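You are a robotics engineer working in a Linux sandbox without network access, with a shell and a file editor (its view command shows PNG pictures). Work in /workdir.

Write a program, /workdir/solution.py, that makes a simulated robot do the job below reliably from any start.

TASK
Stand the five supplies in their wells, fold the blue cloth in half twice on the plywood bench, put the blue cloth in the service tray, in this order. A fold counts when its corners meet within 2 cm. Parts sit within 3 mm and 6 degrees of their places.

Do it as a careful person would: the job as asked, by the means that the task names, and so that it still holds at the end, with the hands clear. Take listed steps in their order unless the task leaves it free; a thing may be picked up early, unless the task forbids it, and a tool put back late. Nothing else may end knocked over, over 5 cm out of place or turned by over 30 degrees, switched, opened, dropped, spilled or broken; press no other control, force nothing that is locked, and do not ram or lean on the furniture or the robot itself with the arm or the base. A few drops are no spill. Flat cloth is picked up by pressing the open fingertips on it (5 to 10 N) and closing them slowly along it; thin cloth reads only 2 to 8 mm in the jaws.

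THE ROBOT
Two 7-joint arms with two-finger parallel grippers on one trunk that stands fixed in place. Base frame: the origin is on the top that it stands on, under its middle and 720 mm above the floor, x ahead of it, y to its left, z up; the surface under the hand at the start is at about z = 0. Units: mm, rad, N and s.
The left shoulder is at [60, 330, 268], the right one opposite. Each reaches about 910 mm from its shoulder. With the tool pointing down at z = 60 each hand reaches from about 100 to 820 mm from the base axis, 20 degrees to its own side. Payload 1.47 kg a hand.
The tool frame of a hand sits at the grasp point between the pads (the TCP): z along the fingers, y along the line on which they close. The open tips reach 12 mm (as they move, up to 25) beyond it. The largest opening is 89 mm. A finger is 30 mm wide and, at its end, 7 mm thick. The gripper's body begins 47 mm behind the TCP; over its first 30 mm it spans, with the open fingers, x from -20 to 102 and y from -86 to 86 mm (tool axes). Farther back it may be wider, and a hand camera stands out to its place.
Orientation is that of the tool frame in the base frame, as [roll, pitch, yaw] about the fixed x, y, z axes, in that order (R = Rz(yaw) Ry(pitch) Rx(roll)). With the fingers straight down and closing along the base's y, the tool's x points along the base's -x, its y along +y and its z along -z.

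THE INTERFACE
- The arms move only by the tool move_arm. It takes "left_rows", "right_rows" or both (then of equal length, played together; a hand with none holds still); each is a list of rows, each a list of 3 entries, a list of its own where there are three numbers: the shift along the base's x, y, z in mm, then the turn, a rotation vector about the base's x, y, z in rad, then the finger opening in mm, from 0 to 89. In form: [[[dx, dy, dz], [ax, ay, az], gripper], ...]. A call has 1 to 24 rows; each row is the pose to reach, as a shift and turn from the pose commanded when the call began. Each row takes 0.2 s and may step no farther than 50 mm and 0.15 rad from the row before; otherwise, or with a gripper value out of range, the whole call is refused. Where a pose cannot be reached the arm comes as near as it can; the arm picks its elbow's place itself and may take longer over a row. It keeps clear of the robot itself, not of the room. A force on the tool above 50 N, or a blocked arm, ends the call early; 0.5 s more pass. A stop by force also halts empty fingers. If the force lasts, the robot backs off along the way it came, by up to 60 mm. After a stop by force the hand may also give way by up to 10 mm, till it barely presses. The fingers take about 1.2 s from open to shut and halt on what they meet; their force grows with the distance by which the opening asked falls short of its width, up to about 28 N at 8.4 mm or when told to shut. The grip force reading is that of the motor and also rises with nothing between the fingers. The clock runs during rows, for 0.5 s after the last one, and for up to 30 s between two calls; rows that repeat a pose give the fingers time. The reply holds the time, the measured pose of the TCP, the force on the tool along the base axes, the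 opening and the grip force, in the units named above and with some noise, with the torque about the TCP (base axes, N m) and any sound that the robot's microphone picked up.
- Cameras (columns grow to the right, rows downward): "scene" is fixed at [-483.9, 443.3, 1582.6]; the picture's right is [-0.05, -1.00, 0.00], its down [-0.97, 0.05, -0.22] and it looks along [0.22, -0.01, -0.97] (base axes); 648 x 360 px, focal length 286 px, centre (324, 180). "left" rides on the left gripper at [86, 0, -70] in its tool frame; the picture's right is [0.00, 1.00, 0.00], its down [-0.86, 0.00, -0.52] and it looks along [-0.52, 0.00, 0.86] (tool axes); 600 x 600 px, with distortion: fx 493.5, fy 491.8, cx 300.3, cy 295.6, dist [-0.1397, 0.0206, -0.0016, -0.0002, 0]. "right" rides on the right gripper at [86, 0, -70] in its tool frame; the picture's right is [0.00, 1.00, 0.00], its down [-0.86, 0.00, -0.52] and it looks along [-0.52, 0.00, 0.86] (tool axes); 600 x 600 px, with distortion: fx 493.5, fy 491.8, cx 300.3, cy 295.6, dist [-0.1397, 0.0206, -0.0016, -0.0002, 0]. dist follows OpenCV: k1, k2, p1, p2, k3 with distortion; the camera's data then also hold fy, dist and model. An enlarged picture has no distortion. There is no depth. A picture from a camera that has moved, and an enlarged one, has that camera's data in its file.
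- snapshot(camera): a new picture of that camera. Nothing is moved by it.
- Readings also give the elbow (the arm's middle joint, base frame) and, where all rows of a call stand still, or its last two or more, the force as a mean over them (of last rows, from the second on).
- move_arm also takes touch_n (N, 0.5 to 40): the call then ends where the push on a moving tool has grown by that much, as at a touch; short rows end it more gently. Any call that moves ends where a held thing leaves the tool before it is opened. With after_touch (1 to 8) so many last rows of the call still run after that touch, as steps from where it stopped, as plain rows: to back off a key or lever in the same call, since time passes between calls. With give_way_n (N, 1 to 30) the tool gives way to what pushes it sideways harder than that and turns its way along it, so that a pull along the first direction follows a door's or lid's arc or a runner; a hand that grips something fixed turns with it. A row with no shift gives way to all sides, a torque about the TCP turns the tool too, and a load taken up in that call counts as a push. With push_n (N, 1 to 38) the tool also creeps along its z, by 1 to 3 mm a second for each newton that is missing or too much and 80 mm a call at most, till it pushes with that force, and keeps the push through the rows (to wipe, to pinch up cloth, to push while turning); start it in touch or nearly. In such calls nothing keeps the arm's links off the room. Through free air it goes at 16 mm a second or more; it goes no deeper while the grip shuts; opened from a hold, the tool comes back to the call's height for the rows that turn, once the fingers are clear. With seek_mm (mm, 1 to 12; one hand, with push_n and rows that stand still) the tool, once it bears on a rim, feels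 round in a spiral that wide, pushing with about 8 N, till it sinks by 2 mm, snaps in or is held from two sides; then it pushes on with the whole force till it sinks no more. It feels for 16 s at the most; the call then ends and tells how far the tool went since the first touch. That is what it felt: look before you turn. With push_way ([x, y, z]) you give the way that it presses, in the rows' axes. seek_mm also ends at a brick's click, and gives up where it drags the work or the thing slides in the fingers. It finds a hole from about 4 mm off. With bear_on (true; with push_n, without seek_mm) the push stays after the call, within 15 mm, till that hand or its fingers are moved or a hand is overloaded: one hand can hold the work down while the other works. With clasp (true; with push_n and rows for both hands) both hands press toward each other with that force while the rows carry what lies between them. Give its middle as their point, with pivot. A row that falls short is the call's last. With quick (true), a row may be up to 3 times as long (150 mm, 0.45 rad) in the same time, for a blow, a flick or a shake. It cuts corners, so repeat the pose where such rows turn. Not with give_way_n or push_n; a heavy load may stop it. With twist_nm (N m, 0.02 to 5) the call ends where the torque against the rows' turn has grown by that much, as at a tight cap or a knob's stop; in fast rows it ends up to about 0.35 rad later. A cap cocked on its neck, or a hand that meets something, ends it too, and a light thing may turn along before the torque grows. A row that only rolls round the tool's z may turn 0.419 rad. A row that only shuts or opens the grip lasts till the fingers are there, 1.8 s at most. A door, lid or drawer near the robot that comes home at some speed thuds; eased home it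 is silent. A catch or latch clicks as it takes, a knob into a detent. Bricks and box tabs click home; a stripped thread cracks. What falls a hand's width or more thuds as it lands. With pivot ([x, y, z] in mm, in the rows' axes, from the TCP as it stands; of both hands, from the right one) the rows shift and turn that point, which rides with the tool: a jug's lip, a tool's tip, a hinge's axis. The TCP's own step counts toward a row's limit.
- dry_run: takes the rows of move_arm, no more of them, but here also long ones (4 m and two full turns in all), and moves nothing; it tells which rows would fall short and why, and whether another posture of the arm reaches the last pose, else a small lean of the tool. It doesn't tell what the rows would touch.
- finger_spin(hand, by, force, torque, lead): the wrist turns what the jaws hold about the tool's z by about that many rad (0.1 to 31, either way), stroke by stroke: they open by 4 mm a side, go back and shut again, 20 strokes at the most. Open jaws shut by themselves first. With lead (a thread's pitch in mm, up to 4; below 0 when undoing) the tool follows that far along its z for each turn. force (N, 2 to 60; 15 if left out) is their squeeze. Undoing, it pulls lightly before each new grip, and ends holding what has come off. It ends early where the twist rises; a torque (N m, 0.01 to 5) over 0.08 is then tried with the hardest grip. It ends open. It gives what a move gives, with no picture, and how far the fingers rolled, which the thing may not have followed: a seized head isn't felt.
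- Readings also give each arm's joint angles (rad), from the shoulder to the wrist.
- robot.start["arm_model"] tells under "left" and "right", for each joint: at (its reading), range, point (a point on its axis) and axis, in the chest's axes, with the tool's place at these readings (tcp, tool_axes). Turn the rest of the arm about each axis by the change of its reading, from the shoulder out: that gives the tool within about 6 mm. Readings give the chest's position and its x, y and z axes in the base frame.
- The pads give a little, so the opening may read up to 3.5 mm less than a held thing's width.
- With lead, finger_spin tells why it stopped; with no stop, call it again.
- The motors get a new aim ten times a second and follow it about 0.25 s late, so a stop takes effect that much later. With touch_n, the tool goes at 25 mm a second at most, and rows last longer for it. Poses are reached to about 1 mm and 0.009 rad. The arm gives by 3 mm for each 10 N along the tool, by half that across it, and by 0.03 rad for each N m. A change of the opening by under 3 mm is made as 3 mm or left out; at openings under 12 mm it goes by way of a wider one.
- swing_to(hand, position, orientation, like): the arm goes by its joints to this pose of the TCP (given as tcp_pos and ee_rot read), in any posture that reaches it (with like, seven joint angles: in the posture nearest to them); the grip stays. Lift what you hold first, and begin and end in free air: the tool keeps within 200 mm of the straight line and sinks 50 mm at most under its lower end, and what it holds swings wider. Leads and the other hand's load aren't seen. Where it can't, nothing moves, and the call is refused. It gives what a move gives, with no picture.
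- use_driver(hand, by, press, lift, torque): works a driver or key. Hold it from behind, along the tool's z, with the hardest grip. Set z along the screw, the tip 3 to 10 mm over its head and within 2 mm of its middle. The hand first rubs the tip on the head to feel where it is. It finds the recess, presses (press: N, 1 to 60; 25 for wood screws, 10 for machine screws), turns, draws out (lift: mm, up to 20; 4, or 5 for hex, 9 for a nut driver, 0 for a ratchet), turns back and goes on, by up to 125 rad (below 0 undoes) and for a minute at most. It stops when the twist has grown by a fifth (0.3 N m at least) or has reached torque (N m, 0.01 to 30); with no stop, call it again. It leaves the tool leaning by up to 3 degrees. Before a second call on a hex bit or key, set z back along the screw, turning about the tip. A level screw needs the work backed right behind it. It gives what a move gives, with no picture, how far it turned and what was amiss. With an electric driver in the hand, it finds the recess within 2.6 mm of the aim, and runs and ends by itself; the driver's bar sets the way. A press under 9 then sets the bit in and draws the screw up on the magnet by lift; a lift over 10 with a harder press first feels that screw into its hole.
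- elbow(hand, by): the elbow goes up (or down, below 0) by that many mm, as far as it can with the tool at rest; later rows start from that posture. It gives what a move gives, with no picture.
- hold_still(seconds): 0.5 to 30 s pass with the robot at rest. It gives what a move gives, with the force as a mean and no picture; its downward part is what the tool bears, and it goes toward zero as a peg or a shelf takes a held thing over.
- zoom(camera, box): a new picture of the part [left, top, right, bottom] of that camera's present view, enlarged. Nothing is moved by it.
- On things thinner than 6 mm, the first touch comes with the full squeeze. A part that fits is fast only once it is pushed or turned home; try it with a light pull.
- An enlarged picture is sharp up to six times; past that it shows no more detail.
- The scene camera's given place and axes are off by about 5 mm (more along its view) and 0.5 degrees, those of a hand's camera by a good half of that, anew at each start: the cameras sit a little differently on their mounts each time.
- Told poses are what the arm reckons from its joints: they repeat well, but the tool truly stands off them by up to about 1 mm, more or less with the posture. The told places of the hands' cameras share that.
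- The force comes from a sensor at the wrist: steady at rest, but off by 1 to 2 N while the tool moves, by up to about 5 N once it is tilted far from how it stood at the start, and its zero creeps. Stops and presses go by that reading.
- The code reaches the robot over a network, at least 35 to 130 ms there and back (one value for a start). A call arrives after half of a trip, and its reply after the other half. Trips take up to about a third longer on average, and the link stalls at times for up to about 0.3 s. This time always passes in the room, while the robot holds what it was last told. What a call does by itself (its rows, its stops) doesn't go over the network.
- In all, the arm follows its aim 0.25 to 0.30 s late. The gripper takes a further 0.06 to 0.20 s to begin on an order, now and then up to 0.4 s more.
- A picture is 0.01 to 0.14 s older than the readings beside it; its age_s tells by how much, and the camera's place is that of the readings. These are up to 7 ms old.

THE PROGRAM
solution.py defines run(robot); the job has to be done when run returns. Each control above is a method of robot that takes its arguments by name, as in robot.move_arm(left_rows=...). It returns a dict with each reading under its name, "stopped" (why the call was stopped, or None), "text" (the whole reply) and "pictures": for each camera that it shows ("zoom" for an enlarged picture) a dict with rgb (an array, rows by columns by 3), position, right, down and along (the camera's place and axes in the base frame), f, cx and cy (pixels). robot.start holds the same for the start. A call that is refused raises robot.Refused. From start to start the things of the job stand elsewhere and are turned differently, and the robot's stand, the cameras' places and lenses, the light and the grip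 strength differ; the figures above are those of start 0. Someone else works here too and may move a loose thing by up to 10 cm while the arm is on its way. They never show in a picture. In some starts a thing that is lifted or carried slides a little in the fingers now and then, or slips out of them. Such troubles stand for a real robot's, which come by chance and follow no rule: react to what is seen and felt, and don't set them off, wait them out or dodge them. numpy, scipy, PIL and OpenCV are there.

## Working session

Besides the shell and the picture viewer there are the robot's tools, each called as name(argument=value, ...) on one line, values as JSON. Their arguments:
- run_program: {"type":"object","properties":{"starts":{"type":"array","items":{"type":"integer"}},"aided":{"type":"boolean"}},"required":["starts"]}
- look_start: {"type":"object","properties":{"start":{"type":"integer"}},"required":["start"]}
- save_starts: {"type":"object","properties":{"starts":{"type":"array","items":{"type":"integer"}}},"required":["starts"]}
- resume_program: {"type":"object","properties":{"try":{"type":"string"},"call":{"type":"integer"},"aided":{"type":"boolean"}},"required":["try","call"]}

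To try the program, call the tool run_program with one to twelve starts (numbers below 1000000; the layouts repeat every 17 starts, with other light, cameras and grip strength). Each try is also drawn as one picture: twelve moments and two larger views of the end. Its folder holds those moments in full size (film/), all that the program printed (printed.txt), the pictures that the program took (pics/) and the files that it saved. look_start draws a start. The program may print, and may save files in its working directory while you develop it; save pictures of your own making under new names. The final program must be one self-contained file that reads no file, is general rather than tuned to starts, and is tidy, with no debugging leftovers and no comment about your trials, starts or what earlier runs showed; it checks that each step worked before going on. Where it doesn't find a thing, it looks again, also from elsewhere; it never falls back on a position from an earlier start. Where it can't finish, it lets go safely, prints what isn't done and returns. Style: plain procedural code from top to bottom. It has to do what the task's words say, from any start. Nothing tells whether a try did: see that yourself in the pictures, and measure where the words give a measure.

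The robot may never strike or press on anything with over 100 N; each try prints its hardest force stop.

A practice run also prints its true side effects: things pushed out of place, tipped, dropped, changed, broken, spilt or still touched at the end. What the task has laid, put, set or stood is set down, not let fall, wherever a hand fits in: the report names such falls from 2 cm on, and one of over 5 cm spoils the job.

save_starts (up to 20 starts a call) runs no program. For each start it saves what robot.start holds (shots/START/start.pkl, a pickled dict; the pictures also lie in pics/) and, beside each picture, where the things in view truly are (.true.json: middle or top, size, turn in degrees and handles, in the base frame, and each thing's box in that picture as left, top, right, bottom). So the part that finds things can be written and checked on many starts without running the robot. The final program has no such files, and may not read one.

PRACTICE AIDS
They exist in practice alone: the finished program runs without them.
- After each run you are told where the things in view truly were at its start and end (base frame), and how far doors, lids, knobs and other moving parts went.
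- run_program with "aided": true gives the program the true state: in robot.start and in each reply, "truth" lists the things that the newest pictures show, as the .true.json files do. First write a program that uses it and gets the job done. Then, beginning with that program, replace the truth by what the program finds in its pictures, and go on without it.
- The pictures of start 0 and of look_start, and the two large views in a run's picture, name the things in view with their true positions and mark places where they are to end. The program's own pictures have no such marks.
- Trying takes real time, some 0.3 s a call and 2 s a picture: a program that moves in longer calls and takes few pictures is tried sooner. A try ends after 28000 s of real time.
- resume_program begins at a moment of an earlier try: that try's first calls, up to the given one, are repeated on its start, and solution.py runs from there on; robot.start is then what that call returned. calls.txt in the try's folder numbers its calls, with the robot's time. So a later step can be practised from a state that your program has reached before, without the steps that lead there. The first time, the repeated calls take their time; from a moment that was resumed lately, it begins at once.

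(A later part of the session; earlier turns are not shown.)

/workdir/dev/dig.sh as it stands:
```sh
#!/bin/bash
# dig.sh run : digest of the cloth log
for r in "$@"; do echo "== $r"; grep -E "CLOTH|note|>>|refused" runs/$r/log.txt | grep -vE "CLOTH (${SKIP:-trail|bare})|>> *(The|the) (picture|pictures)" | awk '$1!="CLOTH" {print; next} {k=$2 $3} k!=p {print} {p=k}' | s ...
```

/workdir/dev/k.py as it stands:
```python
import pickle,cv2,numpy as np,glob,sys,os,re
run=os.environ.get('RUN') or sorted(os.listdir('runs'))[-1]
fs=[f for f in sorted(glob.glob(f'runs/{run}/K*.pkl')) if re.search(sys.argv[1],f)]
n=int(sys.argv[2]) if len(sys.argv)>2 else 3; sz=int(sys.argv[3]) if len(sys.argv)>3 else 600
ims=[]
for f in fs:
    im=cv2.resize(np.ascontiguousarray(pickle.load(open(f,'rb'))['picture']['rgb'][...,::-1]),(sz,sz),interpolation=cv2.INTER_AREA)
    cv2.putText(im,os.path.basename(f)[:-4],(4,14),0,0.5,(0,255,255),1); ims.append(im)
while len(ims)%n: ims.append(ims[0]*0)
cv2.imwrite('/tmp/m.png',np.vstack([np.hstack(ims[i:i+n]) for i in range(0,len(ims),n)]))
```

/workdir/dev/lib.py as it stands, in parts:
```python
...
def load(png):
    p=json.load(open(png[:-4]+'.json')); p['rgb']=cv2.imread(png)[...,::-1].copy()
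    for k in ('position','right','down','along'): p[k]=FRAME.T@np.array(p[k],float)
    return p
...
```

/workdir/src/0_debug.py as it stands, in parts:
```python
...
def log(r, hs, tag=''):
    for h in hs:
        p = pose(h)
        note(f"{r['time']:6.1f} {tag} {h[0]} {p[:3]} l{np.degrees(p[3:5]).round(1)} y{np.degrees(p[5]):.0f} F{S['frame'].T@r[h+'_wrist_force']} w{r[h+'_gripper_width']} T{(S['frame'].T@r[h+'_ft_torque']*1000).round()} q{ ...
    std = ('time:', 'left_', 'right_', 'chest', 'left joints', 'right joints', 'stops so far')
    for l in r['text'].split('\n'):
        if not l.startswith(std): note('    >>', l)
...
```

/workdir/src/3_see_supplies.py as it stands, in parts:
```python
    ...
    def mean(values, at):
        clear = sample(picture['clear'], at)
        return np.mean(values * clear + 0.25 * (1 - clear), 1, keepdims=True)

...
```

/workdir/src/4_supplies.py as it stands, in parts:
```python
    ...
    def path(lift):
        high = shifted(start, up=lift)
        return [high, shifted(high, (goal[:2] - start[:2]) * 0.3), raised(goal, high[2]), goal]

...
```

```bash
cd /workdir; for r in runs/071_start* runs/090_start2[389]; do echo $r; grep -E "CLOTH (ahead|placed|strip)|note ahead|note sides strip" $r/log.txt | awk '$1!="CLOTH" {print; next} {k=$2 $3} k!=p {print} {p=k}' | sed 's/, /,/g' | cut -c1-150; done
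```

```text
runs/071_start0
   note ahead left [529. 290.] [529. 288.] 0.1
   CLOTH ahead 168 [[861,154,136],[537,148,140],[530,286,4],[862,282,7]] [324,194,332,182,381,375] 0.54 144.0
   note ahead right [859. 285.] [858.1 284.1] 0.9
   CLOTH placed 173 [[862,279,3],[540,284,10],[528,296,3],[861,294,6]] [322,18,334,15,335,321] 0.5 19.0
   CLOTH strip 183 [[861,291,5],[537,286,8],[528,296,3],[861,296,4]] [323,15,333,5,332,324] 0.5 19.0
   note sides strip [340. 164. 339. 164.] [5,0,1,2] 56216
   note ahead left [515. 299.] [514.6 298.2] 0.5
   CLOTH ahead 279 [[684,288,4],[687,139,151],[684,139,143],[671,299,3]] [209,8,213,17,204,218] 0.28 154.0
   note ahead right [681. 292.] [681.  303.1] 11.1
   CLOTH placed 283 [[677,308,1],[681,278,22],[678,281,16],[662,317,2]] [37,7,42,17,31,48] 0.25 28.0
runs/071_start1
runs/071_start10
runs/071_start15
   note ahead left [489. 427.] [489.7 427.1] 0.7
   CLOTH ahead 158 [[806,214,140],[505,187,149],[490,385,1],[812,337,1]] [303,248,326,186,386,373] 0.63 149.0
   note ahead right [819. 384.] [822.4 380.5] 1.5
   CLOTH placed 163 [[818,390,5],[518,409,24],[487,412,3],[812,342,1]] [301,38,332,48,332,302] 0.44 24.0
   CLOTH strip 172 [[823,392,6],[506,423,22],[486,409,1],[812,342,1]] [319,32,332,51,337,317] 0.45 22.0
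   note sides strip [343. 152. 338. 135.] [0,2,2,0] 49428
runs/071_start2
   note ahead left [473. 284.] [471.9 286.6] 2.6
   CLOTH ahead 166 [[812,148,134],[489,139,139],[475,279,1],[803,286,4]] [323,197,328,189,385,372] 0.53 145.0
   note ahead right [800. 287.] [800.7 286.5] 0.6
   CLOTH placed 170 [[806,276,4],[483,271,14],[472,291,1],[803,298,6]] [323,26,331,22,335,321] 0.5 17.0
   CLOTH strip 179 [[805,284,2],[479,281,14],[473,293,1],[803,298,4]] [326,19,330,14,332,324] 0.51 17.0
   note sides strip [336. 167. 339. 163.] [4,2,1,2] 56114
   note ahead left [483. 304.] [482.3 305.4] 1.6
   CLOTH ahead 221 [[652,296,8],[626,127,145],[628,160,122],[648,296,12]] [218,40,176,6,179,216] 0.28 145.0
   note ahead right [646. 303.] [648.1 301.2] 1.1
   CLOTH placed 225 [[655,307,1],[629,288,27],[629,305,4],[651,308,4]] [42,29,22,5,26,38] 0.25 27.0
runs/071_start3
   note ahead left [524. 298.] [525.  297.1] 1.0
   CLOTH ahead 179 [[859,156,129],[857,284,8],[526,288,5],[535,146,137]] [176,331,194,324,379,373] 0.54 146.0
   note ahead right [855. 290.] [856.2 286.4] 0.6
   CLOTH placed 184 [[853,291,3],[860,297,3],[526,307,4],[533,288,6]] [9,334,20,320,327,327] 0.5 17.0
   CLOTH strip 194 [[855,293,3],[860,297,3],[525,308,1],[530,293,4]] [6,335,17,325,331,330] 0.5 17.0
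   note sides strip [339. 168. 340. 165.] [4,2,1,1] 56422
   note ahead left [522. 317.] [521.5 315.9] 0.5
   CLOTH ahead 234 [[694,294,4],[677,306,1],[682,156,118],[677,151,148]] [22,190,31,204,179,214] 0.28 148.0
   note ahead right [692. 298.] [693.9 310.5] 12.6
   CLOTH placed 239 [[697,306,5],[678,319,1],[684,288,6],[676,310,23]] [23,31,28,28,21,24] 0.25 24.0
runs/071_start4
   note ahead left [526. 285.] [522.  288.5] 5.3
   CLOTH ahead 164 [[858,158,136],[531,145,134],[526,284,1],[857,281,1]] [327,193,331,183,380,378] 0.55 145.0
   note ahead right [854. 283.] [858.7 279.6] 1.7
   CLOTH placed 169 [[854,281,5],[528,281,5],[526,301,1],[858,286,1]] [326,21,332,7,329,330] 0.5 19.0
   CLOTH strip 178 [[855,286,3],[526,283,3],[526,301,1],[858,286,1]] [329,18,332,3,329,332] 0.5 18.0
   note sides strip [337. 167. 339. 159.] [2,4,1,1] 56174
   note ahead left [525. 301.] [524.  302.9] 2.1
   CLOTH ahead 243 [[694,290,3],[675,160,150],[682,159,142],[687,293,3]] [197,11,193,9,191,199] 0.29 150.0
   note ahead right [693. 291.] [693.8 294.1] 3.2
   CLOTH placed 247 [[694,300,1],[672,299,14],[680,298,10],[687,303,3]] [25,8,11,9,17,18] 0.25 23.0
runs/071_start5
   note ahead left [502. 313.] [499.2 313.9] 3.0
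   CLOTH ahead 194 [[803,144,146],[475,139,137],[501,313,3],[829,286,1]] [328,221,329,204,375,406] 0.56 156.0
   note ahead right [829. 286.] [832.1 285. ] 2.1
   CLOTH placed 199 [[825,274,18],[498,301,16],[501,318,3],[831,301,1]] [329,22,331,32,328,333] 0.51 30.0
   CLOTH strip 207 [[825,296,18],[499,308,7],[501,316,4],[831,299,1]] [326,9,330,18,325,332] 0.51 22.0
   note sides strip [336. 166. 339. 164.] [2,2,1,1] 56202
   note ahead left [479. 315.] [478.7 309.9] 0.7
   CLOTH ahead 250 [[648,296,1],[618,156,139],[619,163,132],[629,308,4]] [199,10,194,23,189,204] 0.29 147.0
   note ahead right [649. 295.] [649.6 308.7] 13.0
   CLOTH placed 254 [[650,325,5],[626,308,6],[631,312,7],[629,335,5]] [28,6,24,23,22,27] 0.27 24.0
runs/071_start6
   note ahead left [528. 285.] [527.8 284.2] 0.3
   CLOTH ahead 174 [[850,158,134],[553,139,139],[546,284,1],[846,281,19]] [298,201,300,168,355,347] 0.52 144.0
   note ahead right [846. 293.] [852.9 290.2] 4.5
   CLOTH placed 178 [[849,291,5],[551,268,11],[545,288,1],[851,302,14]] [299,23,306,14,303,302] 0.49 18.0
   CLOTH strip 188 [[849,293,6],[547,273,14],[544,287,1],[848,302,16]] [302,19,304,14,304,302] 0.49 20.0
   note sides strip [330. 166. 320. 163.] [2,9,1,2] 54208
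   note ahead left [498. 289.] [498.1 282.4] 0.4
   CLOTH ahead 255 [[663,300,1],[682,124,137],[686,156,120],[670,291,1]] [223,36,181,11,188,216] 0.27 159.0
   note ahead right [660. 301.] [664.4 304.1] 5.3
   CLOTH placed 260 [[663,305,1],[665,281,22],[664,293,6],[672,299,2]] [32,20,11,11,13,28] 0.24 33.0
runs/071_start7
   note ahead left [473. 289.] [471.2 288.2] 1.8
   CLOTH ahead 170 [[805,141,136],[808,288,5],[482,283,10],[481,147,132]] [197,325,183,324,374,378] 0.55 148.0
   note ahead right [804. 293.] [805.4 289.8] 0.6
   CLOTH placed 174 [[802,277,8],[810,293,6],[480,295,4],[479,283,5]] [18,330,12,323,322,331] 0.5 17.0
   CLOTH strip 184 [[804,278,7],[810,291,6],[479,295,4],[479,293,6]] [15,332,3,325,326,331] 0.51 17.0
   note sides strip [341. 165. 342. 164.] [1,6,2,2] 56703
   note ahead left [490. 315.] [490.7 312. ] 0.7
   CLOTH ahead 277 [[663,290,11],[649,304,1],[634,152,140],[621,140,143]] [22,207,18,204,191,219] 0.28 156.0
runs/071_start8
   note ahead left [521. 275.] [519.7 278.6] 3.5
   CLOTH ahead 165 [[857,146,136],[531,146,139],[525,276,1],[855,284,1]] [326,189,330,193,382,378] 0.54 147.0
   note ahead right [854. 283.] [855.1 283.2] 1.1
   CLOTH placed 169 [[853,276,5],[528,278,10],[525,286,1],[855,295,1]] [325,12,330,20,328,327] 0.5 20.0
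   CLOTH strip 177 [[852,286,3],[528,283,5],[525,286,1],[855,295,1]] [325,6,330,9,327,328] 0.5 18.0
   note sides strip [334. 164. 339. 163.] [0,5,1,1] 55792
   note ahead left [530. 305.] [529.5 305.2] 0.5
   CLOTH ahead 220 [[701,293,4],[685,144,138],[678,144,130],[693,296,10]] [202,11,194,10,197,199] 0.28 147.0
   note ahead right [700. 295.] [702.1 299.1] 4.6
   CLOTH placed 225 [[702,308,1],[695,295,8],[687,296,4],[695,310,3]] [16,9,17,8,19,16] 0.26 20.0
runs/071_start9
   note ahead left [521. 272.] [519.9 275. ] 2.9
   CLOTH ahead 190 [[856,152,137],[534,148,134],[523,271,4],[853,280,1]] [322,179,330,187,378,370] 0.52 147.0
   note ahead right [851. 281.] [853.1 282. ] 2.3
   CLOTH placed 195 [[851,276,6],[528,269,4],[523,285,5],[853,293,1]] [324,17,330,18,329,326] 0.5 19.0
   CLOTH strip 205 [[850,290,3],[527,274,5],[522,283,4],[853,293,1]] [324,10,331,4,328,327] 0.5 17.0
   note sides strip [335. 167. 340. 165.] [1,3,2,1] 56438
   note ahead left [523. 306.] [522.2 303.1] 0.2
   CLOTH ahead 275 [[692,295,6],[682,155,145],[684,160,136],[680,305,6]] [198,10,195,16,188,205] 0.28 149.0
   note ahead right [691. 299.] [694.1 307.4] 8.9
   CLOTH placed 279 [[687,320,2],[684,307,15],[683,311,4],[673,330,7]] [18,12,21,18,10,27] 0.25 26.0
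runs/090_start23
   note ahead left [514. 280.] [514.8 283.4] 1.8
   CLOTH ahead 217 [[860,150,133],[550,126,164],[518,279,1],[852,279,1]] [312,226,334,185,388,376] 0.53 164.0
   note ahead right [851. 277.] [853.8 279.1] 3.5
   CLOTH placed 221 [[851,278,3],[540,270,40],[521,302,2],[856,277,1]] [313,53,335,5,330,318] 0.48 40.0
   CLOTH strip 231 [[849,292,2],[525,301,9],[521,306,1],[856,281,1]] [325,10,335,12,328,332] 0.49 17.0
   note sides strip [337. 167. 339. 154.] [1,4,1,1] 55212
runs/090_start28
   note ahead left [501. 282.] [499.3 286.9] 4.7
   CLOTH ahead 220 [[834,146,132],[515,135,143],[500,282,2],[833,283,1]] [319,204,333,190,384,378] 0.53 144.0
   note ahead right [830. 282.] [831.5 285.1] 3.5
   CLOTH placed 225 [[832,276,3],[513,269,18],[499,293,3],[834,288,1]] [319,33,335,12,334,321] 0.5 18.0
   CLOTH strip 235 [[834,278,3],[513,284,15],[499,292,2],[834,288,1]] [321,21,335,10,335,321] 0.5 17.0
   note sides strip [341. 166. 339. 160.] [4,4,2,1] 56066
runs/090_start29
   note ahead left [537. 283.] [534.7 285.4] 3.3
   CLOTH ahead 197 [[868,267,1],[540,278,9],[536,140,143],[849,153,131]] [328,192,314,173,382,355] 0.51 148.0
   note ahead right [868. 266.] [871.  266.7] 2.6
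   CLOTH placed 202 [[875,271,1],[543,290,10],[546,273,17],[858,255,3]] [332,19,313,23,329,317] 0.5 23.0
   CLOTH strip 211 [[873,274,1],[543,290,9],[544,296,9],[862,258,16]] [331,6,320,24,330,321] 0.51 16.0
   note sides strip [339. 167. 340. 163.] [4,4,1,2] 56470
```

```bash
cd /workdir; grep -E "^ *[0-9.]+ +(swing )? ?[rl] |>>|note" runs/090_start18/log.txt | sed 's/ F\[.*\] w/ w/; s/ T\[.*\] q/ q/; s/  */ /g' | awk '{t=$1+0} (t>=100 && t<=172) || /note|>>/' | cut -c1-150 | sed -n '10,70p'; nproc
```

```text
 106.3 swing r [414.5 176.2 134. ] l[-0.1 -0.1] y313 w88.8 q[-1.0, -0.6, 1.4, 2.4, 0.7, 1.0, -1.6]
 107.7 r [414.5 176.4 135.2] l[-0.1 -0.1] y313 w23.6 q[-1.0, -0.6, 1.3, 2.4, 0.7, 1.0, -1.6]
 109.3 r [415.4 175.6 31.8] l[-0.1 -0.1] y313 w23.6 q[-1.4, -0.5, 1.9, 2.5, 0.9, 0.7, -1.7]
 111.8 r [415.5 175.9 30.3] l[ 0.1 -0.1] y313 w23.6 q[-1.4, -0.5, 1.9, 2.5, 0.9, 0.7, -1.7]
 119.4 r [415.8 176.9 30.4] l[0.3 0.2] y313 w3.6 q[-1.4, -0.5, 1.9, 2.5, 0.9, 0.7, -1.7]
 120.5 r [415.1 174.8 40.6] l[0.4 0.1] y313 w2.8 q[-1.3, -0.5, 1.8, 2.5, 0.8, 0.7, -1.7]
 note pinched right 24.0 2.8
 123.4 r [452.3 295.9 452.4] l[-0.2 -0. ] y313 w2.8 q[-2.0, -0.5, 1.9, 1.0, 0.5, 1.9, -1.4]
 129.0 r [488.8 410.2 385.5] l[ 4.7 13.1] y180 w2.8 q[-2.0, -0.8, 1.6, 1.1, 1.0, 1.6, 0.8]
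 133.0 r [558.4 42.8 82.4] l[-7.5 -6.1] y180 w2.8 q[-1.7, -0.9, 1.5, 2.4, 1.0, 1.3, -0.0]
 134.0 r [568.4 -3.7 65.9] l[-12.2 -7.7] y180 w2.8 q[-1.9, -0.9, 1.6, 2.4, 0.9, 1.3, -0.2]
 136.9 swing l [439. 307.7 190.7] l[40.5 -0.1] y180 w36.4 q[-0.1, 0.4, 0.8, 2.1, -1.0, 0.1, 0.7]
 138.3 l [439.7 305.9 190.9] l[40.6 -0.1] y180 w88.4 q[-0.1, 0.4, 0.8, 2.1, -1.0, 0.1, 0.7]
 141.3 swing l [557.1 232.6 138.6] l[ 12.7 -20.2] y122 w88.4 q[0.6, 1.0, 0.4, 0.9, 0.0, 1.0, -1.1]
 142.7 l [556.1 232.6 138.7] l[ 13.1 -20.4] y122 w24.4 q[0.5, 1.0, 0.4, 1.0, 0.0, 1.0, -1.1]
 144.5 l [556.1 233.1 34.9] l[ 12.8 -20.2] y123 w24.4 q[0.5, 1.1, 0.4, 1.0, 0.0, 0.8, -1.1]
 147.0 l [558.3 233.1 30.3] l[ 13.2 -20.1] y123 w24.4 q[0.6, 1.2, 0.4, 1.0, 0.0, 0.8, -1.1]
 155.0 l [559.5 233. 29.8] l[ 13.4 -20.3] y123 w3.6 q[0.5, 1.2, 0.4, 1.0, 0.0, 0.8, -1.1]
 156.1 l [557.1 232.9 36.4] l[ 13.1 -20.3] y123 w2.4 q[0.5, 1.1, 0.4, 1.0, 0.0, 0.8, -1.1]
 note pinched left 24.0 2.4
 159.3 l [441. 239.8 404.8] l[13.7 -1. ] y180 w1.6 q[0.8, 0.4, 0.1, 1.0, -0.0, 1.4, 0.1]
 159.3 r [666.4 130.9 402.5] l[-0.2 -0.1] y180 w2.8 q[-2.2, -0.7, 1.4, 1.3, 0.7, 1.9, 0.2]
 note span 241 256 1.6 2.8
 161.2 l [412.5 126.2 368.8] l[13.1 -3.5] y169 w1.6 q[0.9, 0.3, 0.2, 1.3, -0.1, 1.3, 0.1]
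 161.2 r [640. 14.5 362.2] l[-5.8 -1.9] y168 w2.8 q[-1.8, -0.5, 1.2, 1.7, 0.4, 1.7, 0.3]
 >> left hand out of reach, approached as far as the arm can: row 4 (row 4: the arm would meet the other arm; short by 14.0 mm and 0.017 rad)
 165.1 r [646.9 31.7 139.6] l[-5.6 -2. ] y167 w32.0 q[-2.1, -0.3, 1.8, 2.2, 0.3, 1.0, 0.5]
 168.2 swing r [597.6 175.2 486.2] l[31. -0.1] y180 w32.0 q[-0.1, -0.2, 0.3, 1.6, -0.4, 1.4, 1.0]
 169.6 r [597.9 175.4 484.8] l[31.4 0. ] y180 w88.8 q[-0.1, -0.2, 0.3, 1.6, -0.4, 1.4, 1.0]
 note spread? 88 0.49 0.03 1.0 0.04 0.29 0 5
 note spread? 118 0.0 0.14 0.91 0.0 0.0 1 30
 note pinched right 24.0 2.8
 note pinched left 24.0 1.6
 note span 391 406 1.6 2.4
 >> left hand out of reach, approached as far as the arm can: row 4 (row 4: the arm would meet the other arm; short by 19.0 mm and 0.035 rad)
 note spread? 105 -0.89 0.04 0.99 0.01 -0.23 5 1
 note spread? 136 0.0 0.14 0.72 0.0 0.0 0 46
 note pinched right 24.0 7.2
 note pinched right 19.0 1.2
 note spread? 70 -0.4 0.12 0.97 0.19 -0.18 11 7
 note pinched right 24.0 3.6
 note pinched right 19.0 2.0
2
```

```bash
cd /workdir; for r in runs/071_start*; do echo $r $(grep -E "note pinched|note span|>>" $r/log.txt | sed 's/ *note //; s/pinched //; s/^ *>> \(.\{40\}\).*/[\1]/' | tr '\n' ';'); done | cut -c1-330; cat dev/kin.py | head -40
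```

```text
runs/071_start0 right 4.2;left 2.7;span 375 390 2.3 3.4;right 2.7;span 279 277 2.3 2.3;
runs/071_start1 right 3.2;left 2.8;span 374 389 2.8 3.2;right 3.6;right 4.1;right 4.1;right 4.1;span 256 254 2.8 4.1;right 4.1;right 3.6;right 3.6;right 3.6;span 257 255 2.8 3.2;right 8.4;left 0.0;left 0.0;right 2.0;
runs/071_start10 right 2.7;left 6.8;span 348 363 6.8 2.7;right 4.2;right 4.9;right 4.2;right 4.6;span 270 268 7.2 4.6;right 4.2;right 4.6;right 4.2;right 4.2;span 274 272 2.7 4.2;right 4.2;left 2.7;span 236 251 2.3 3.4;right 4.9;right 6.8;right 6.8;right 6.1;span 245 243 2.3 4.9;
runs/071_start15 right 3.4;left 2.3;span 375 390 2.3 3.4;right 2.7;span 257 255 2.3 1.9;[left hand out of reach, approached as fa];[left hand out of reach, approached as fa];[right hand out of reach, approached as f];[left hand out of reach, approached as fa];right 2.7;left 2.7;span 423 438 2.7 1.9;right 4.2;right 4.2;right 4.6;
runs/071_start2 right 3.9;left 3.7;span 326 341 3.9 3.9;right 2.1;span 255 253 3.9 2.1;
runs/071_start3 right 3.9;left 2.8;span 323 338 2.8 3.9;right 3.6;right 2.8;span 273 271 2.8 2.8;
runs/071_start4 right 3.6;left 2.3;span 345 360 2.3 3.6;right 2.3;span 273 271 2.1 2.1;
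runs/071_start5 right 3.6;left 2.9;span 368 383 2.9 3.6;right 0.0;right 1.1;right 2.1;span 273 271 2.9 2.1;
runs/071_start6 right 3.2;left 2.9;span 349 364 2.9 3.2;[stopped in row 1 (right hand): the held ];right 0.0;right 2.4;span 267 265 2.9 2.4;
runs/071_start7 right 2.7;left 2.4;span 377 392 2.4 2.7;right 2.7;span 267 265 2.4 1.7;right 2.7;left 4.4;span 298 313 4.1 2.7;right 2.4;span 261 259 4.1 2.4;
runs/071_start8 right 2.8;left 2.4;span 360 375 2.4 2.8;right 2.0;span 275 273 2.4 2.0;
runs/071_start9 right 4.0;left 2.0;span 353 368 2.3 4.0;right 0.7;right 2.9;span 261 259 2.3 2.9;
import numpy as np, pickle
from scipy.spatial.transform import Rotation as Rot
M=pickle.load(open('/workdir/shots/0/start.pkl','rb'))['arm_model']
CH=np.array([0,0,268.])
def fk(h,q):
    m=M[h]; R=np.eye(3); t=np.zeros(3); P=[];A=[]
    for p,a,q0,qi in zip(m['point'],m['axis'],m['at'],q):
        p=np.array(p);a=np.array(a)/np.linalg.norm(a)
        P.append(R@p+t+CH);A.append(R@a)
        Ri=Rot.from_rotvec(a*(qi-q0)).as_matrix()
        t=t+R@(p-Ri@p); R=R@Ri
    return R@np.array(m['tcp'])+t+CH,R@np.array(m['tool_axes']).T,np.array(P),np.array(A)
if __name__=='__main__':
    np.set_printoptions(precision=2,suppress=True)
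    for h in M:
        print(h); [print(x) for x in fk(h,np.zeros(7))]
    print(fk('left',[1.92, -0.229, -0.937, 2.262, -0.295, 0.134, -3.058])[:2])
```

```bash
cd /workdir; dev/dig.sh 090_start19 090_start27 090_start30 090_start31 090_start32 090_start33 | cut -c1-120
```

```text
== 090_start19
C bench 24 [[824,34,3],[764,85,1],[642,72,2],[752,-64,1]] [79,122,175,122,186,150] 0.19 68.0
spread? 186 -0.21 0.18 0.65 -0.19 0.03 12 34
pinched right 24.0 3.5
pinched right 19.0 2.0
pinched left 24.0 2.3
span 364 379 2.0 2.0
C wide 110 [[902,197,1],[592,261,1],[485,349,1],[611,296,13]] [316,139,137,307,443,41] 0.26 33.0
spread? 418 -0.38 0.23 0.86 -0.54 -0.02 7 7
pinched right 24.0 3.5
pinched right 19.0 0.0
pinched right 25.0 1.2
span 387 385 2.0 1.2
C wide 174 [[891,266,14],[590,255,1],[486,349,1],[612,293,12]] [302,140,137,281,413,46] 0.27 26.0
spread? 398 -0.19 0.25 0.15 -0.0 -0.0 7 1
pinched right 24.0 2.3
span 324 322 2.0 2.3
C wide 216 [[948,35,6],[704,191,7],[536,42,1],[664,122,11]] [289,225,151,297,412,80] 0.31 26.0
spread? 408 -0.04 0.29 0.16 -0.0 -0.0 77 99
C bench 225 [[948,35,6],[704,191,7],[534,45,1],[664,124,11]] [289,225,153,297,414,78] 0.31 26.0
spread? 415 -0.03 0.3 0.15 0.0 0.0 80 100
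pinched right 24.0 2.9
swing refused [439.4 303.7 190.9   0.7  -0.    3.1  89. ] it found no way there; nothing moved
pinched left 24.0 2.9
span 366 381 2.9 2.9
C wide 301 [[897,204,4],[607,76,1],[481,356,16],[579,183,30]] [316,308,200,319,443,115] 0.39 30.0
spread? 416 -0.32 0.37 0.21 -0.0 -0.0 11 4
pinched right 24.0 0.9
pinched right 30.0 1.7
>> stopped in row 18 (right hand): the held thing left the tool; the commanded pose is now the measured one
span 261 259 2.9 0.0
== 090_start27
C bench 24 [[913,2,1],[882,110,2],[750,177,1],[792,-8,1]] [112,148,191,121,239,149] 0.27 65.0
spread? 176 0.61 0.26 0.53 0.23 0.23 12 74
pinched right 24.0 2.9
pinched left 24.0 2.0
span 353 368 2.0 2.4
C wide 88 [[666,61,1],[554,349,1],[646,71,1],[927,185,9]] [309,293,303,289,22,408] 0.47 31.0
spread? 318 0.42 0.46 0.22 -0.0 -0.0 9 201
pinched right 24.0 1.5
span 274 272 2.0 1.5
C wide 122 [[585,342,3],[567,59,1],[865,25,1],[865,344,5]] [283,300,319,280,423,412] 0.87 19.0
spread? 309 0.01 0.86 1.0 -0.03 0.03 2 0
pinched right 24.0 2.0
span 266 264 2.0 2.0
C wide 155 [[583,340,4],[565,59,2],[864,24,1],[862,346,4]] [282,301,322,279,423,413] 0.87 20.0
spread? 308 0.02 0.86 0.99 -0.02 0.02 2 0
C bench 163 [[583,340,4],[557,48,9],[864,24,1],[862,346,4]] [293,308,322,279,423,426] 0.89 19.0
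spread? 308 0.02 0.89 0.99 -0.01 0.02 2 1
pinched right 24.0 0.0
pinched right 30.0 2.4
pinched left 24.0 2.0
span 392 407 2.0 2.0
C wide 251 [[945,190,16],[689,86,6],[532,357,1],[680,68,8]] [276,313,325,291,445,20] 0.5 20.0
spread? 318 0.41 0.48 0.19 -0.0 -0.0 2 192
pinched right 24.0 0.0
>> stopped in row 2 (right hand): the held thing left the tool; the commanded pose is now the measured one
pinched right 30.0 0.0
pinched right 36.0 2.0
>> stopped in row 19 (right hand): the held thing left the tool; the commanded pose is now the measured one
span 283 281 2.0 0.9
C wide 320 [[571,286,15],[408,117,5],[535,359,1],[432,105,10]] [235,273,274,228,82,27] 0.24 62.0
spread? 115 -0.19 0.14 0.37 -0.19 0.01 43 27
pinched right 24.0 0.0
pinched right 30.0 4.0
pinched right 25.0 2.0
>> stopped in row 4 (left hand): the held thing left the tool; the commanded pose is now the measured one
span 214 212 0.0 2.0
== 090_start30
C bench 25 [[917,2,12],[855,78,1],[750,57,1],[795,-110,1]] [99,107,173,167,176,198] 0.23 60.0
spread? 186 0.79 0.22 0.54 0.16 0.12 35 37
pinched right 24.0 2.9
>> stopped in row 2 (left hand): the held thing left the tool; the commanded pose is now the measured one
pinched left 24.0 0.4
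pinched left 30.0 2.0
span 378 393 2.0 2.9
C wide 121 [[897,208,1],[572,204,7],[500,349,0],[622,57,1]] [325,161,317,313,421,156] 0.51 24.0
spread? 321 0.33 0.49 0.15 -0.1 -0.05 6 193
pinched right 24.0 0.0
pinched right 30.0 1.6
>> stopped in row 17 (right hand): the held thing left the tool; the commanded pose is now the measured one
span 284 282 2.0 0.0
C wide 172 [[547,122,12],[447,221,32],[501,348,0],[390,108,24]] [141,142,265,158,231,126] 0.21 66.0
spread? 102 0.1 0.12 0.94 0.0 0.0 40 3
pinched right 24.0 2.0
span 200 198 2.0 2.0
C wide 202 [[785,42,12],[670,291,4],[543,55,0],[679,283,2]] [274,267,265,263,242,12] 0.26 39.0
spread? 205 0.34 0.22 0.53 -0.0 -0.0 65 22
C bench 211 [[785,42,12],[670,291,4],[532,37,1],[679,283,2]] [274,288,286,263,253,12] 0.26 39.0
spread? 212 0.03 0.24 0 0.22 0.03 39 90
pinched right 24.0 2.9
pinched left 24.0 1.6
span 380 395 1.6 2.9
C wide 273 [[908,192,9],[634,64,1],[504,329,9],[612,67,6]] [303,295,283,322,426,23] 0.46 27.0
spread? 433 -0.36 0.45 0.88 -0.45 -0.02 9 3
pinched right 24.0 0.0
>> stopped in row 2 (right hand): the held thing left the tool; the commanded pose is now the measured one
pinched right 30.0 0.0
pinched right 36.0 2.3
span 276 274 1.6 2.3
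== 090_start31
C bench 24 [[897,-4,8],[897,82,1],[737,122,1],[805,-27,10]] [86,165,164,96,204,143] 0.22 64.0
spread? 193 -0.4 0.22 0.5 -0.31 -0.34 17 13
pinched right 24.0 4.0
pinched right 19.0 4.0
pinched right 16.0 2.4
>> stopped in row 20 (right hand): the held thing left the tool; the commanded pose is now the measured one
C bench 107 [[496,146,-713],[511,346,-719],[544,354,-717],[535,350,-719]] [200,34,10,208,213,24] 0.25 -660.0
== 090_start32
C bench 23 [[810,63,10],[738,139,1],[630,145,1],[747,-7,2]] [104,108,192,94,198,146] 0.2 67.0
spread? 203 -0.41 0.19 0.37 0.25 0.36 1 33
pinched right 24.0 3.3
pinched right 19.0 3.7
pinched right 16.0 2.2
pinched left 24.0 1.9
span 375 390 1.9 2.2
C wide 116 [[911,236,12],[653,218,1],[481,406,9],[617,117,6]] [259,254,320,317,462,108] 0.48 20.0
spread? 331 0.38 0.46 0.17 0.0 0.0 5 208
pinched right 24.0 0.0
pinched right 30.0 1.5
span 272 270 1.9 1.5
C wide 170 [[820,336,1],[539,342,3],[526,47,10],[837,62,1]] [281,296,311,275,412,409] 0.81 24.0
spread? 310 -0.02 0.8 1.01 -0.03 0.08 2 3
>> stopped in row 2 (right hand): the held thing left the tool; the commanded pose is now the measured one
pinched right 24.0 0.0
pinched right 30.0 3.0
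span 254 252 1.9 3.0
C wide 222 [[825,330,1],[547,343,3],[526,47,9],[832,21,1]] [279,297,307,309,412,430] 0.81 25.0
spread? 310 -0.05 0.79 1.01 -0.0 0.04 2 3
C bench 232 [[825,330,1],[547,343,3],[523,35,7],[831,21,2]] [279,309,308,310,422,430] 0.83 26.0
spread? 309 -0.05 0.83 1.0 0.01 0.05 2 2
pinched right 24.0 3.0
>> stopped in row 2 (left hand): the held thing left the tool; the commanded pose is now the measured one
pinched left 24.0 0.0
pinched left 30.0 2.2
span 352 367 2.2 3.0
C wide 312 [[605,129,3],[501,377,3],[629,124,6],[884,249,11]] [269,283,284,304,24,403] 0.45 32.0
spread? 306 0.42 0.44 0.16 -0.0 0.0 18 192
pinched right 24.0 2.2
span 268 266 2.2 2.2
== 090_start33
C bench 24 [[892,-20,7],[825,29,1],[675,-10,1],[818,-95,1]] [83,156,167,106,218,125] 0.21 63.0
spread? 128 0.83 0.2 0.57 0.14 -0.09 18 32
pinched right 24.0 3.5
pinched right 19.0 2.5
pinched left 24.0 2.5
span 368 383 2.0 2.5
C wide 109 [[877,192,1],[560,216,1],[492,341,0],[609,226,2]] [318,142,164,270,412,50] 0.24 38.0
spread? 412 -0.36 0.22 0.48 -0.4 0.4 4 6
pinched right 24.0 2.8
span 376 374 2.0 2.8
C wide 140 [[889,172,1],[557,156,1],[491,346,1],[597,185,3]] [332,202,193,292,435,50] 0.36 36.0
spread? 405 -0.39 0.35 0.57 -0.02 -0.21 19 6
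pinched right 24.0 0.0
pinched right 30.0 2.5
span 379 377 2.0 2.5
C wide 189 [[899,182,1],[577,85,1],[489,348,1],[641,78,2]] [336,277,309,277,442,65] 0.46 32.0
spread? 421 -0.3 0.44 0.32 -0.44 0.25 1 17
C bench 198 [[899,182,1],[577,85,1],[471,344,11],[641,78,2]] [336,280,315,277,458,65] 0.47 28.0
spread? 453 -0.35 0.46 0.27 -0.09 0.23 14 15
pinched right 24.0 2.8
pinched left 24.0 3.2
span 393 408 2.8 2.5
C wide 278 [[491,344,1],[613,250,1],[915,197,1],[611,276,1]] [154,307,314,138,449,26] 0.28 28.0
spread? 432 -0.34 0.26 0.74 -0.44 0.01 12 5
pinched right 24.0 2.5
span 297 295 2.8 2.5
C wide 313 [[538,46,1],[651,172,1],[961,94,7],[750,165,3]] [169,319,223,243,426,99] 0.41 29.0
spread? 413 -0.0 0.41 0.49 -0.1 -0.06 93 52
pinched right 24.0 0.0
pinched right 30.0 1.2
span 336 334 2.8 1.2
```

```bash
cd /workdir; python3 - <<'E'
import pickle,cv2,numpy as np,glob,os
ims=[]
for run in ('090_start33','090_start19'):
    fs=[f for f in sorted(glob.glob(f'runs/{run}/K*.pkl')) if 'cal' not in f]
    print([os.path.basename(f)[:-4] for f in fs])
    sel=[f for f in fs if 'bench' in f][:1]+[f for f in fs if 'trail' in f][1:2]+[f for f in fs if 'wide' in f][:2]
    for f in sel:
        im=cv2.resize(np.ascontiguousarray(pickle.load(open(f,'rb'))['picture']['rgb'][...,::-1]),(450,450),interpolation=cv2.INTER_AREA)
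        cv2.putText(im,run[4:]+os.path.basename(f)[:-4],(4,14),0,0.5,(0,255,255),1); ims.append(im)
cv2.imwrite('/tmp/m.png',np.vstack([np.hstack(ims[i:i+4]) for i in range(0,len(ims),4)]))
E
```

```text
['K05_bench', 'K06_trail', 'K07_trail', 'K08_wide', 'K09_wide', 'K10_wide', 'K11_bench', 'K12_trail', 'K13_trail', 'K14_trail', 'K15_wide', 'K16_wide']
['K05_bench', 'K06_trail', 'K07_trail', 'K08_wide', 'K09_wide', 'K10_wide', 'K11_bench', 'K12_trail', 'K13_trail', 'K14_wide']
```

View /tmp/m.png

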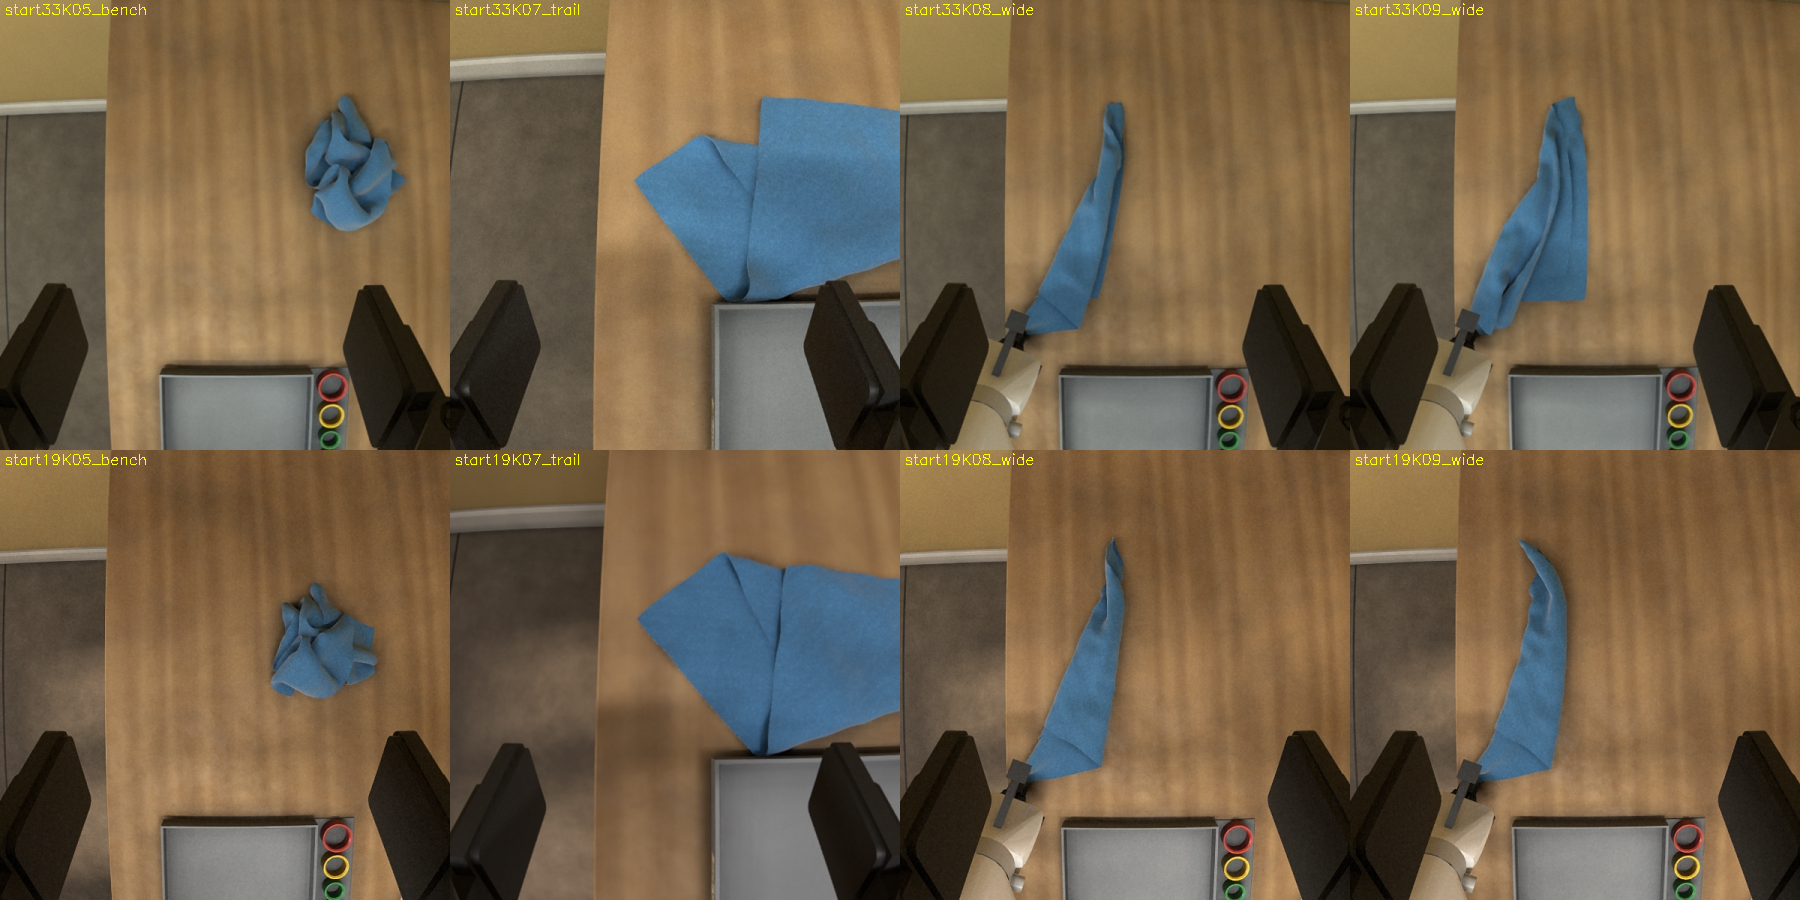

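```bash
cd /workdir; N=6 python3 dev/zoomc.py strip 60 071_start0 071_start2 071_start3 071_start4 071_start5 071_start7 071_start8 071_start9 090_start29
```

```text
(no output)
```

View /tmp/m.png

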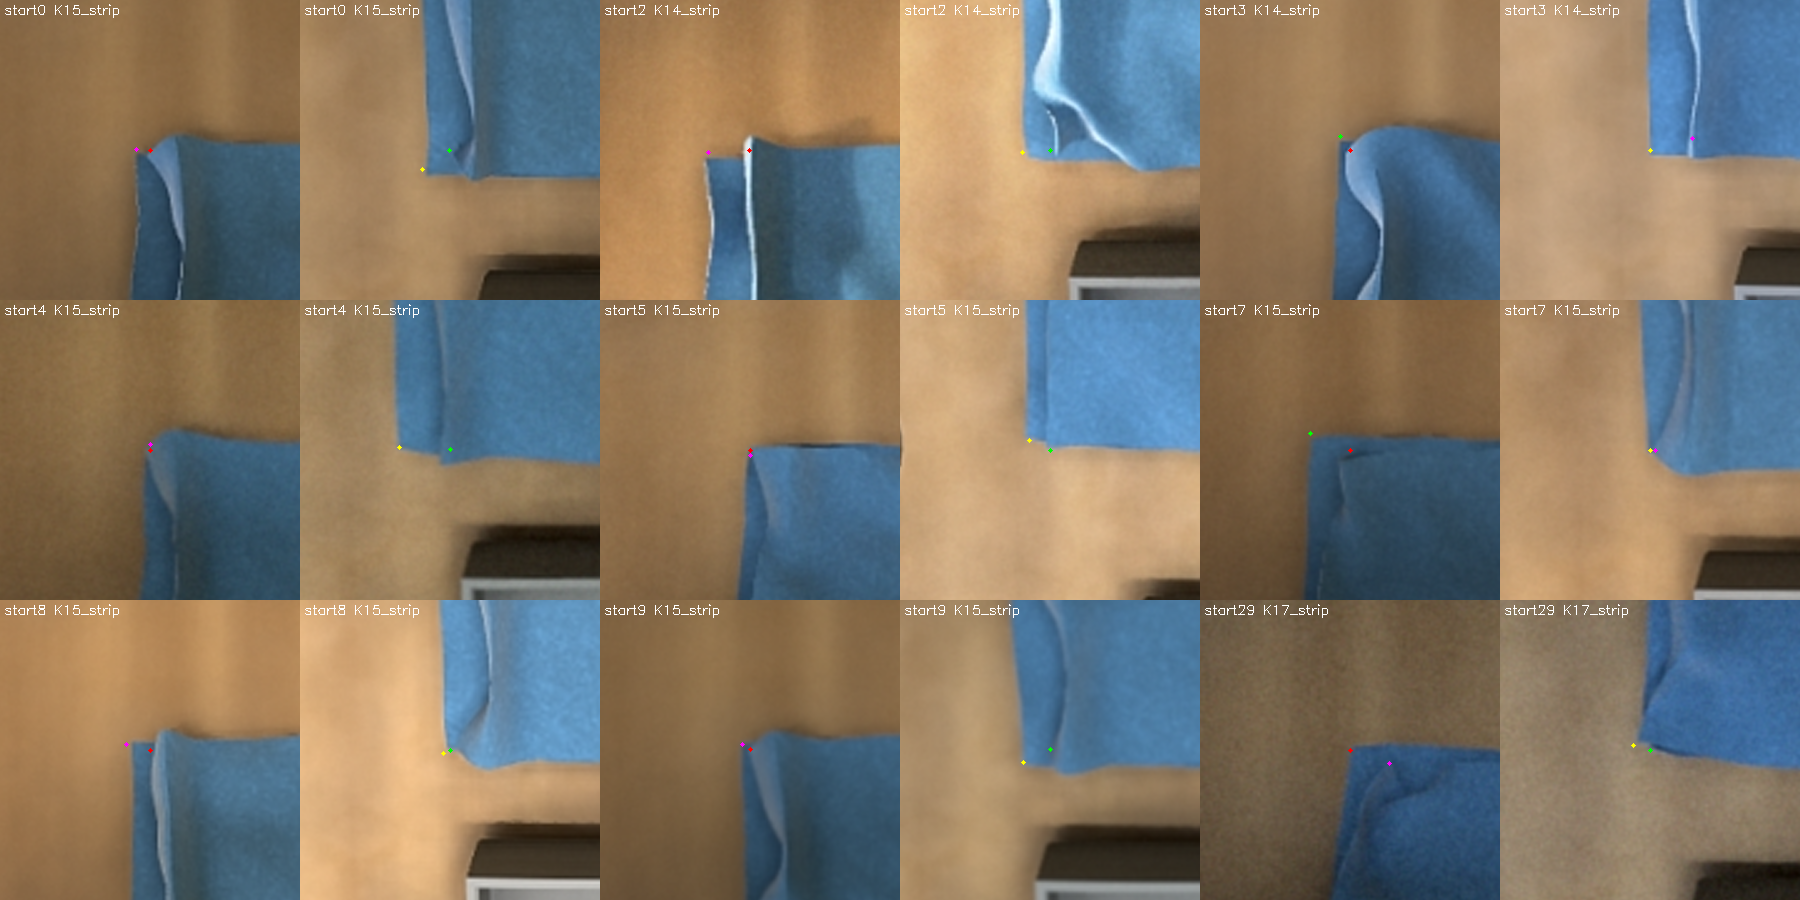

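```bash
cd /workdir; cat > dev/errs.py <<'E'
import sys,re,json,numpy as np,glob,os
# per run: strip offsets (top - bottom) and square offsets in the square's own frame
np.set_printoptions(precision=0,suppress=True,linewidth=200)
def rows(run):
    out=[]
    for l in open(f'runs/{run}/log.txt'):
        m=re.match(r'\s+CLOTH (\w+) (\d+) (\[\[.*\]\]) ',l)
        if m: out.append((m[1],int(m[2]),np.array(json.loads(m[3]),float)))
        m=re.match(r'\s+note sides (\w+) (.*)',l)
        if m: out.append(('sides',m[1],m[2]))
    return out
f=lambda a:'('+','.join(f'{x:3.0f}' for x in a)+')'
for run in sys.argv[1:]:
    order=None; line=run[:3]+run[9:].rjust(5)
    for tag,t,C in rows(run):
        if tag=='ahead':
            top=np.argsort(-C[:,2])[:2]; bot=[k for k in range(4) if k not in top]
            tl,tr=sorted(top,key=lambda k:C[k,0]); bl,br=sorted(bot,key=lambda k:C[k,0]); order=[tl,bl,br,tr]
        if order is None and tag in('way','square'): order=json.loads(os.environ.get('ORDER','[1,2,3,0]'))
        if tag=='strip':
            c=C[order]; line+=f'\n   {t:4d} strip  L{f(c[0]-c[1])} R{f(c[3]-c[2])} {max(np.linalg.norm(c[0]-c[1]),np.linalg.norm(c[3]-c[2])):3.0f}'
        if tag in('square','ready','tray'):
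            c=C[order]; a=np.radians({'square':90,'ready':28,'tray':45}[tag]); d=c[:,:2]-c[1:3,:2].mean(0)
            x,y=[np.array([np.cos(a+s),np.sin(a+s)]) for s in (np.pi/4,-np.pi/4)]
            loc=np.column_stack([d@x,d@y,c[:,2]])
            D=np.linalg.norm(c[:,None]-c,axis=2).max(); D2=np.linalg.norm(c[:,None,:2]-c[:,:2],axis=2).max()
            line+=f'\n   {t:4d} {tag:6s} '+' '.join(n+f(p) for n,p in zip(('TL','BL','BR','TR'),loc))+f' max {D:3.0f} flat {D2:3.0f}'
        if tag=='sides' and t!='ready': line+='  '+C.replace(', ',',').replace('. ',' ')[:34]
    print(line)
E
python3 dev/errs.py 084_start8 085_start8 089_start8 090_start23 090_start28 090_start29; N=6 python3 dev/zoomc.py "square|ready" 75 089_start8 090_start23 090_start28 090_start29; RUN=090_start29 python3 dev/k.py "square|ready|tray" 3 500; cp /tmp/m.png /tmp/m2.png;  N=4 python3 dev/zoomc.py "square|ready" 75 089_start8 090_start23 090_start28 090_start29
```

```text
Traceback (most recent call last):
  File "/workdir/dev/errs.py", line 21, in <module>
    c=C[order]; line+=f'\n   {t:4d} strip  L{f(c[0]-c[1])} R{f(c[3]-c[2])} {max(np.linalg.norm(c[0]-c[1]),np.linalg.norm(c[3]-c[2])):3.0f}'
                                                    ~^^^
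IndexError: index 1 is out of bounds for axis 0 with size 1
```

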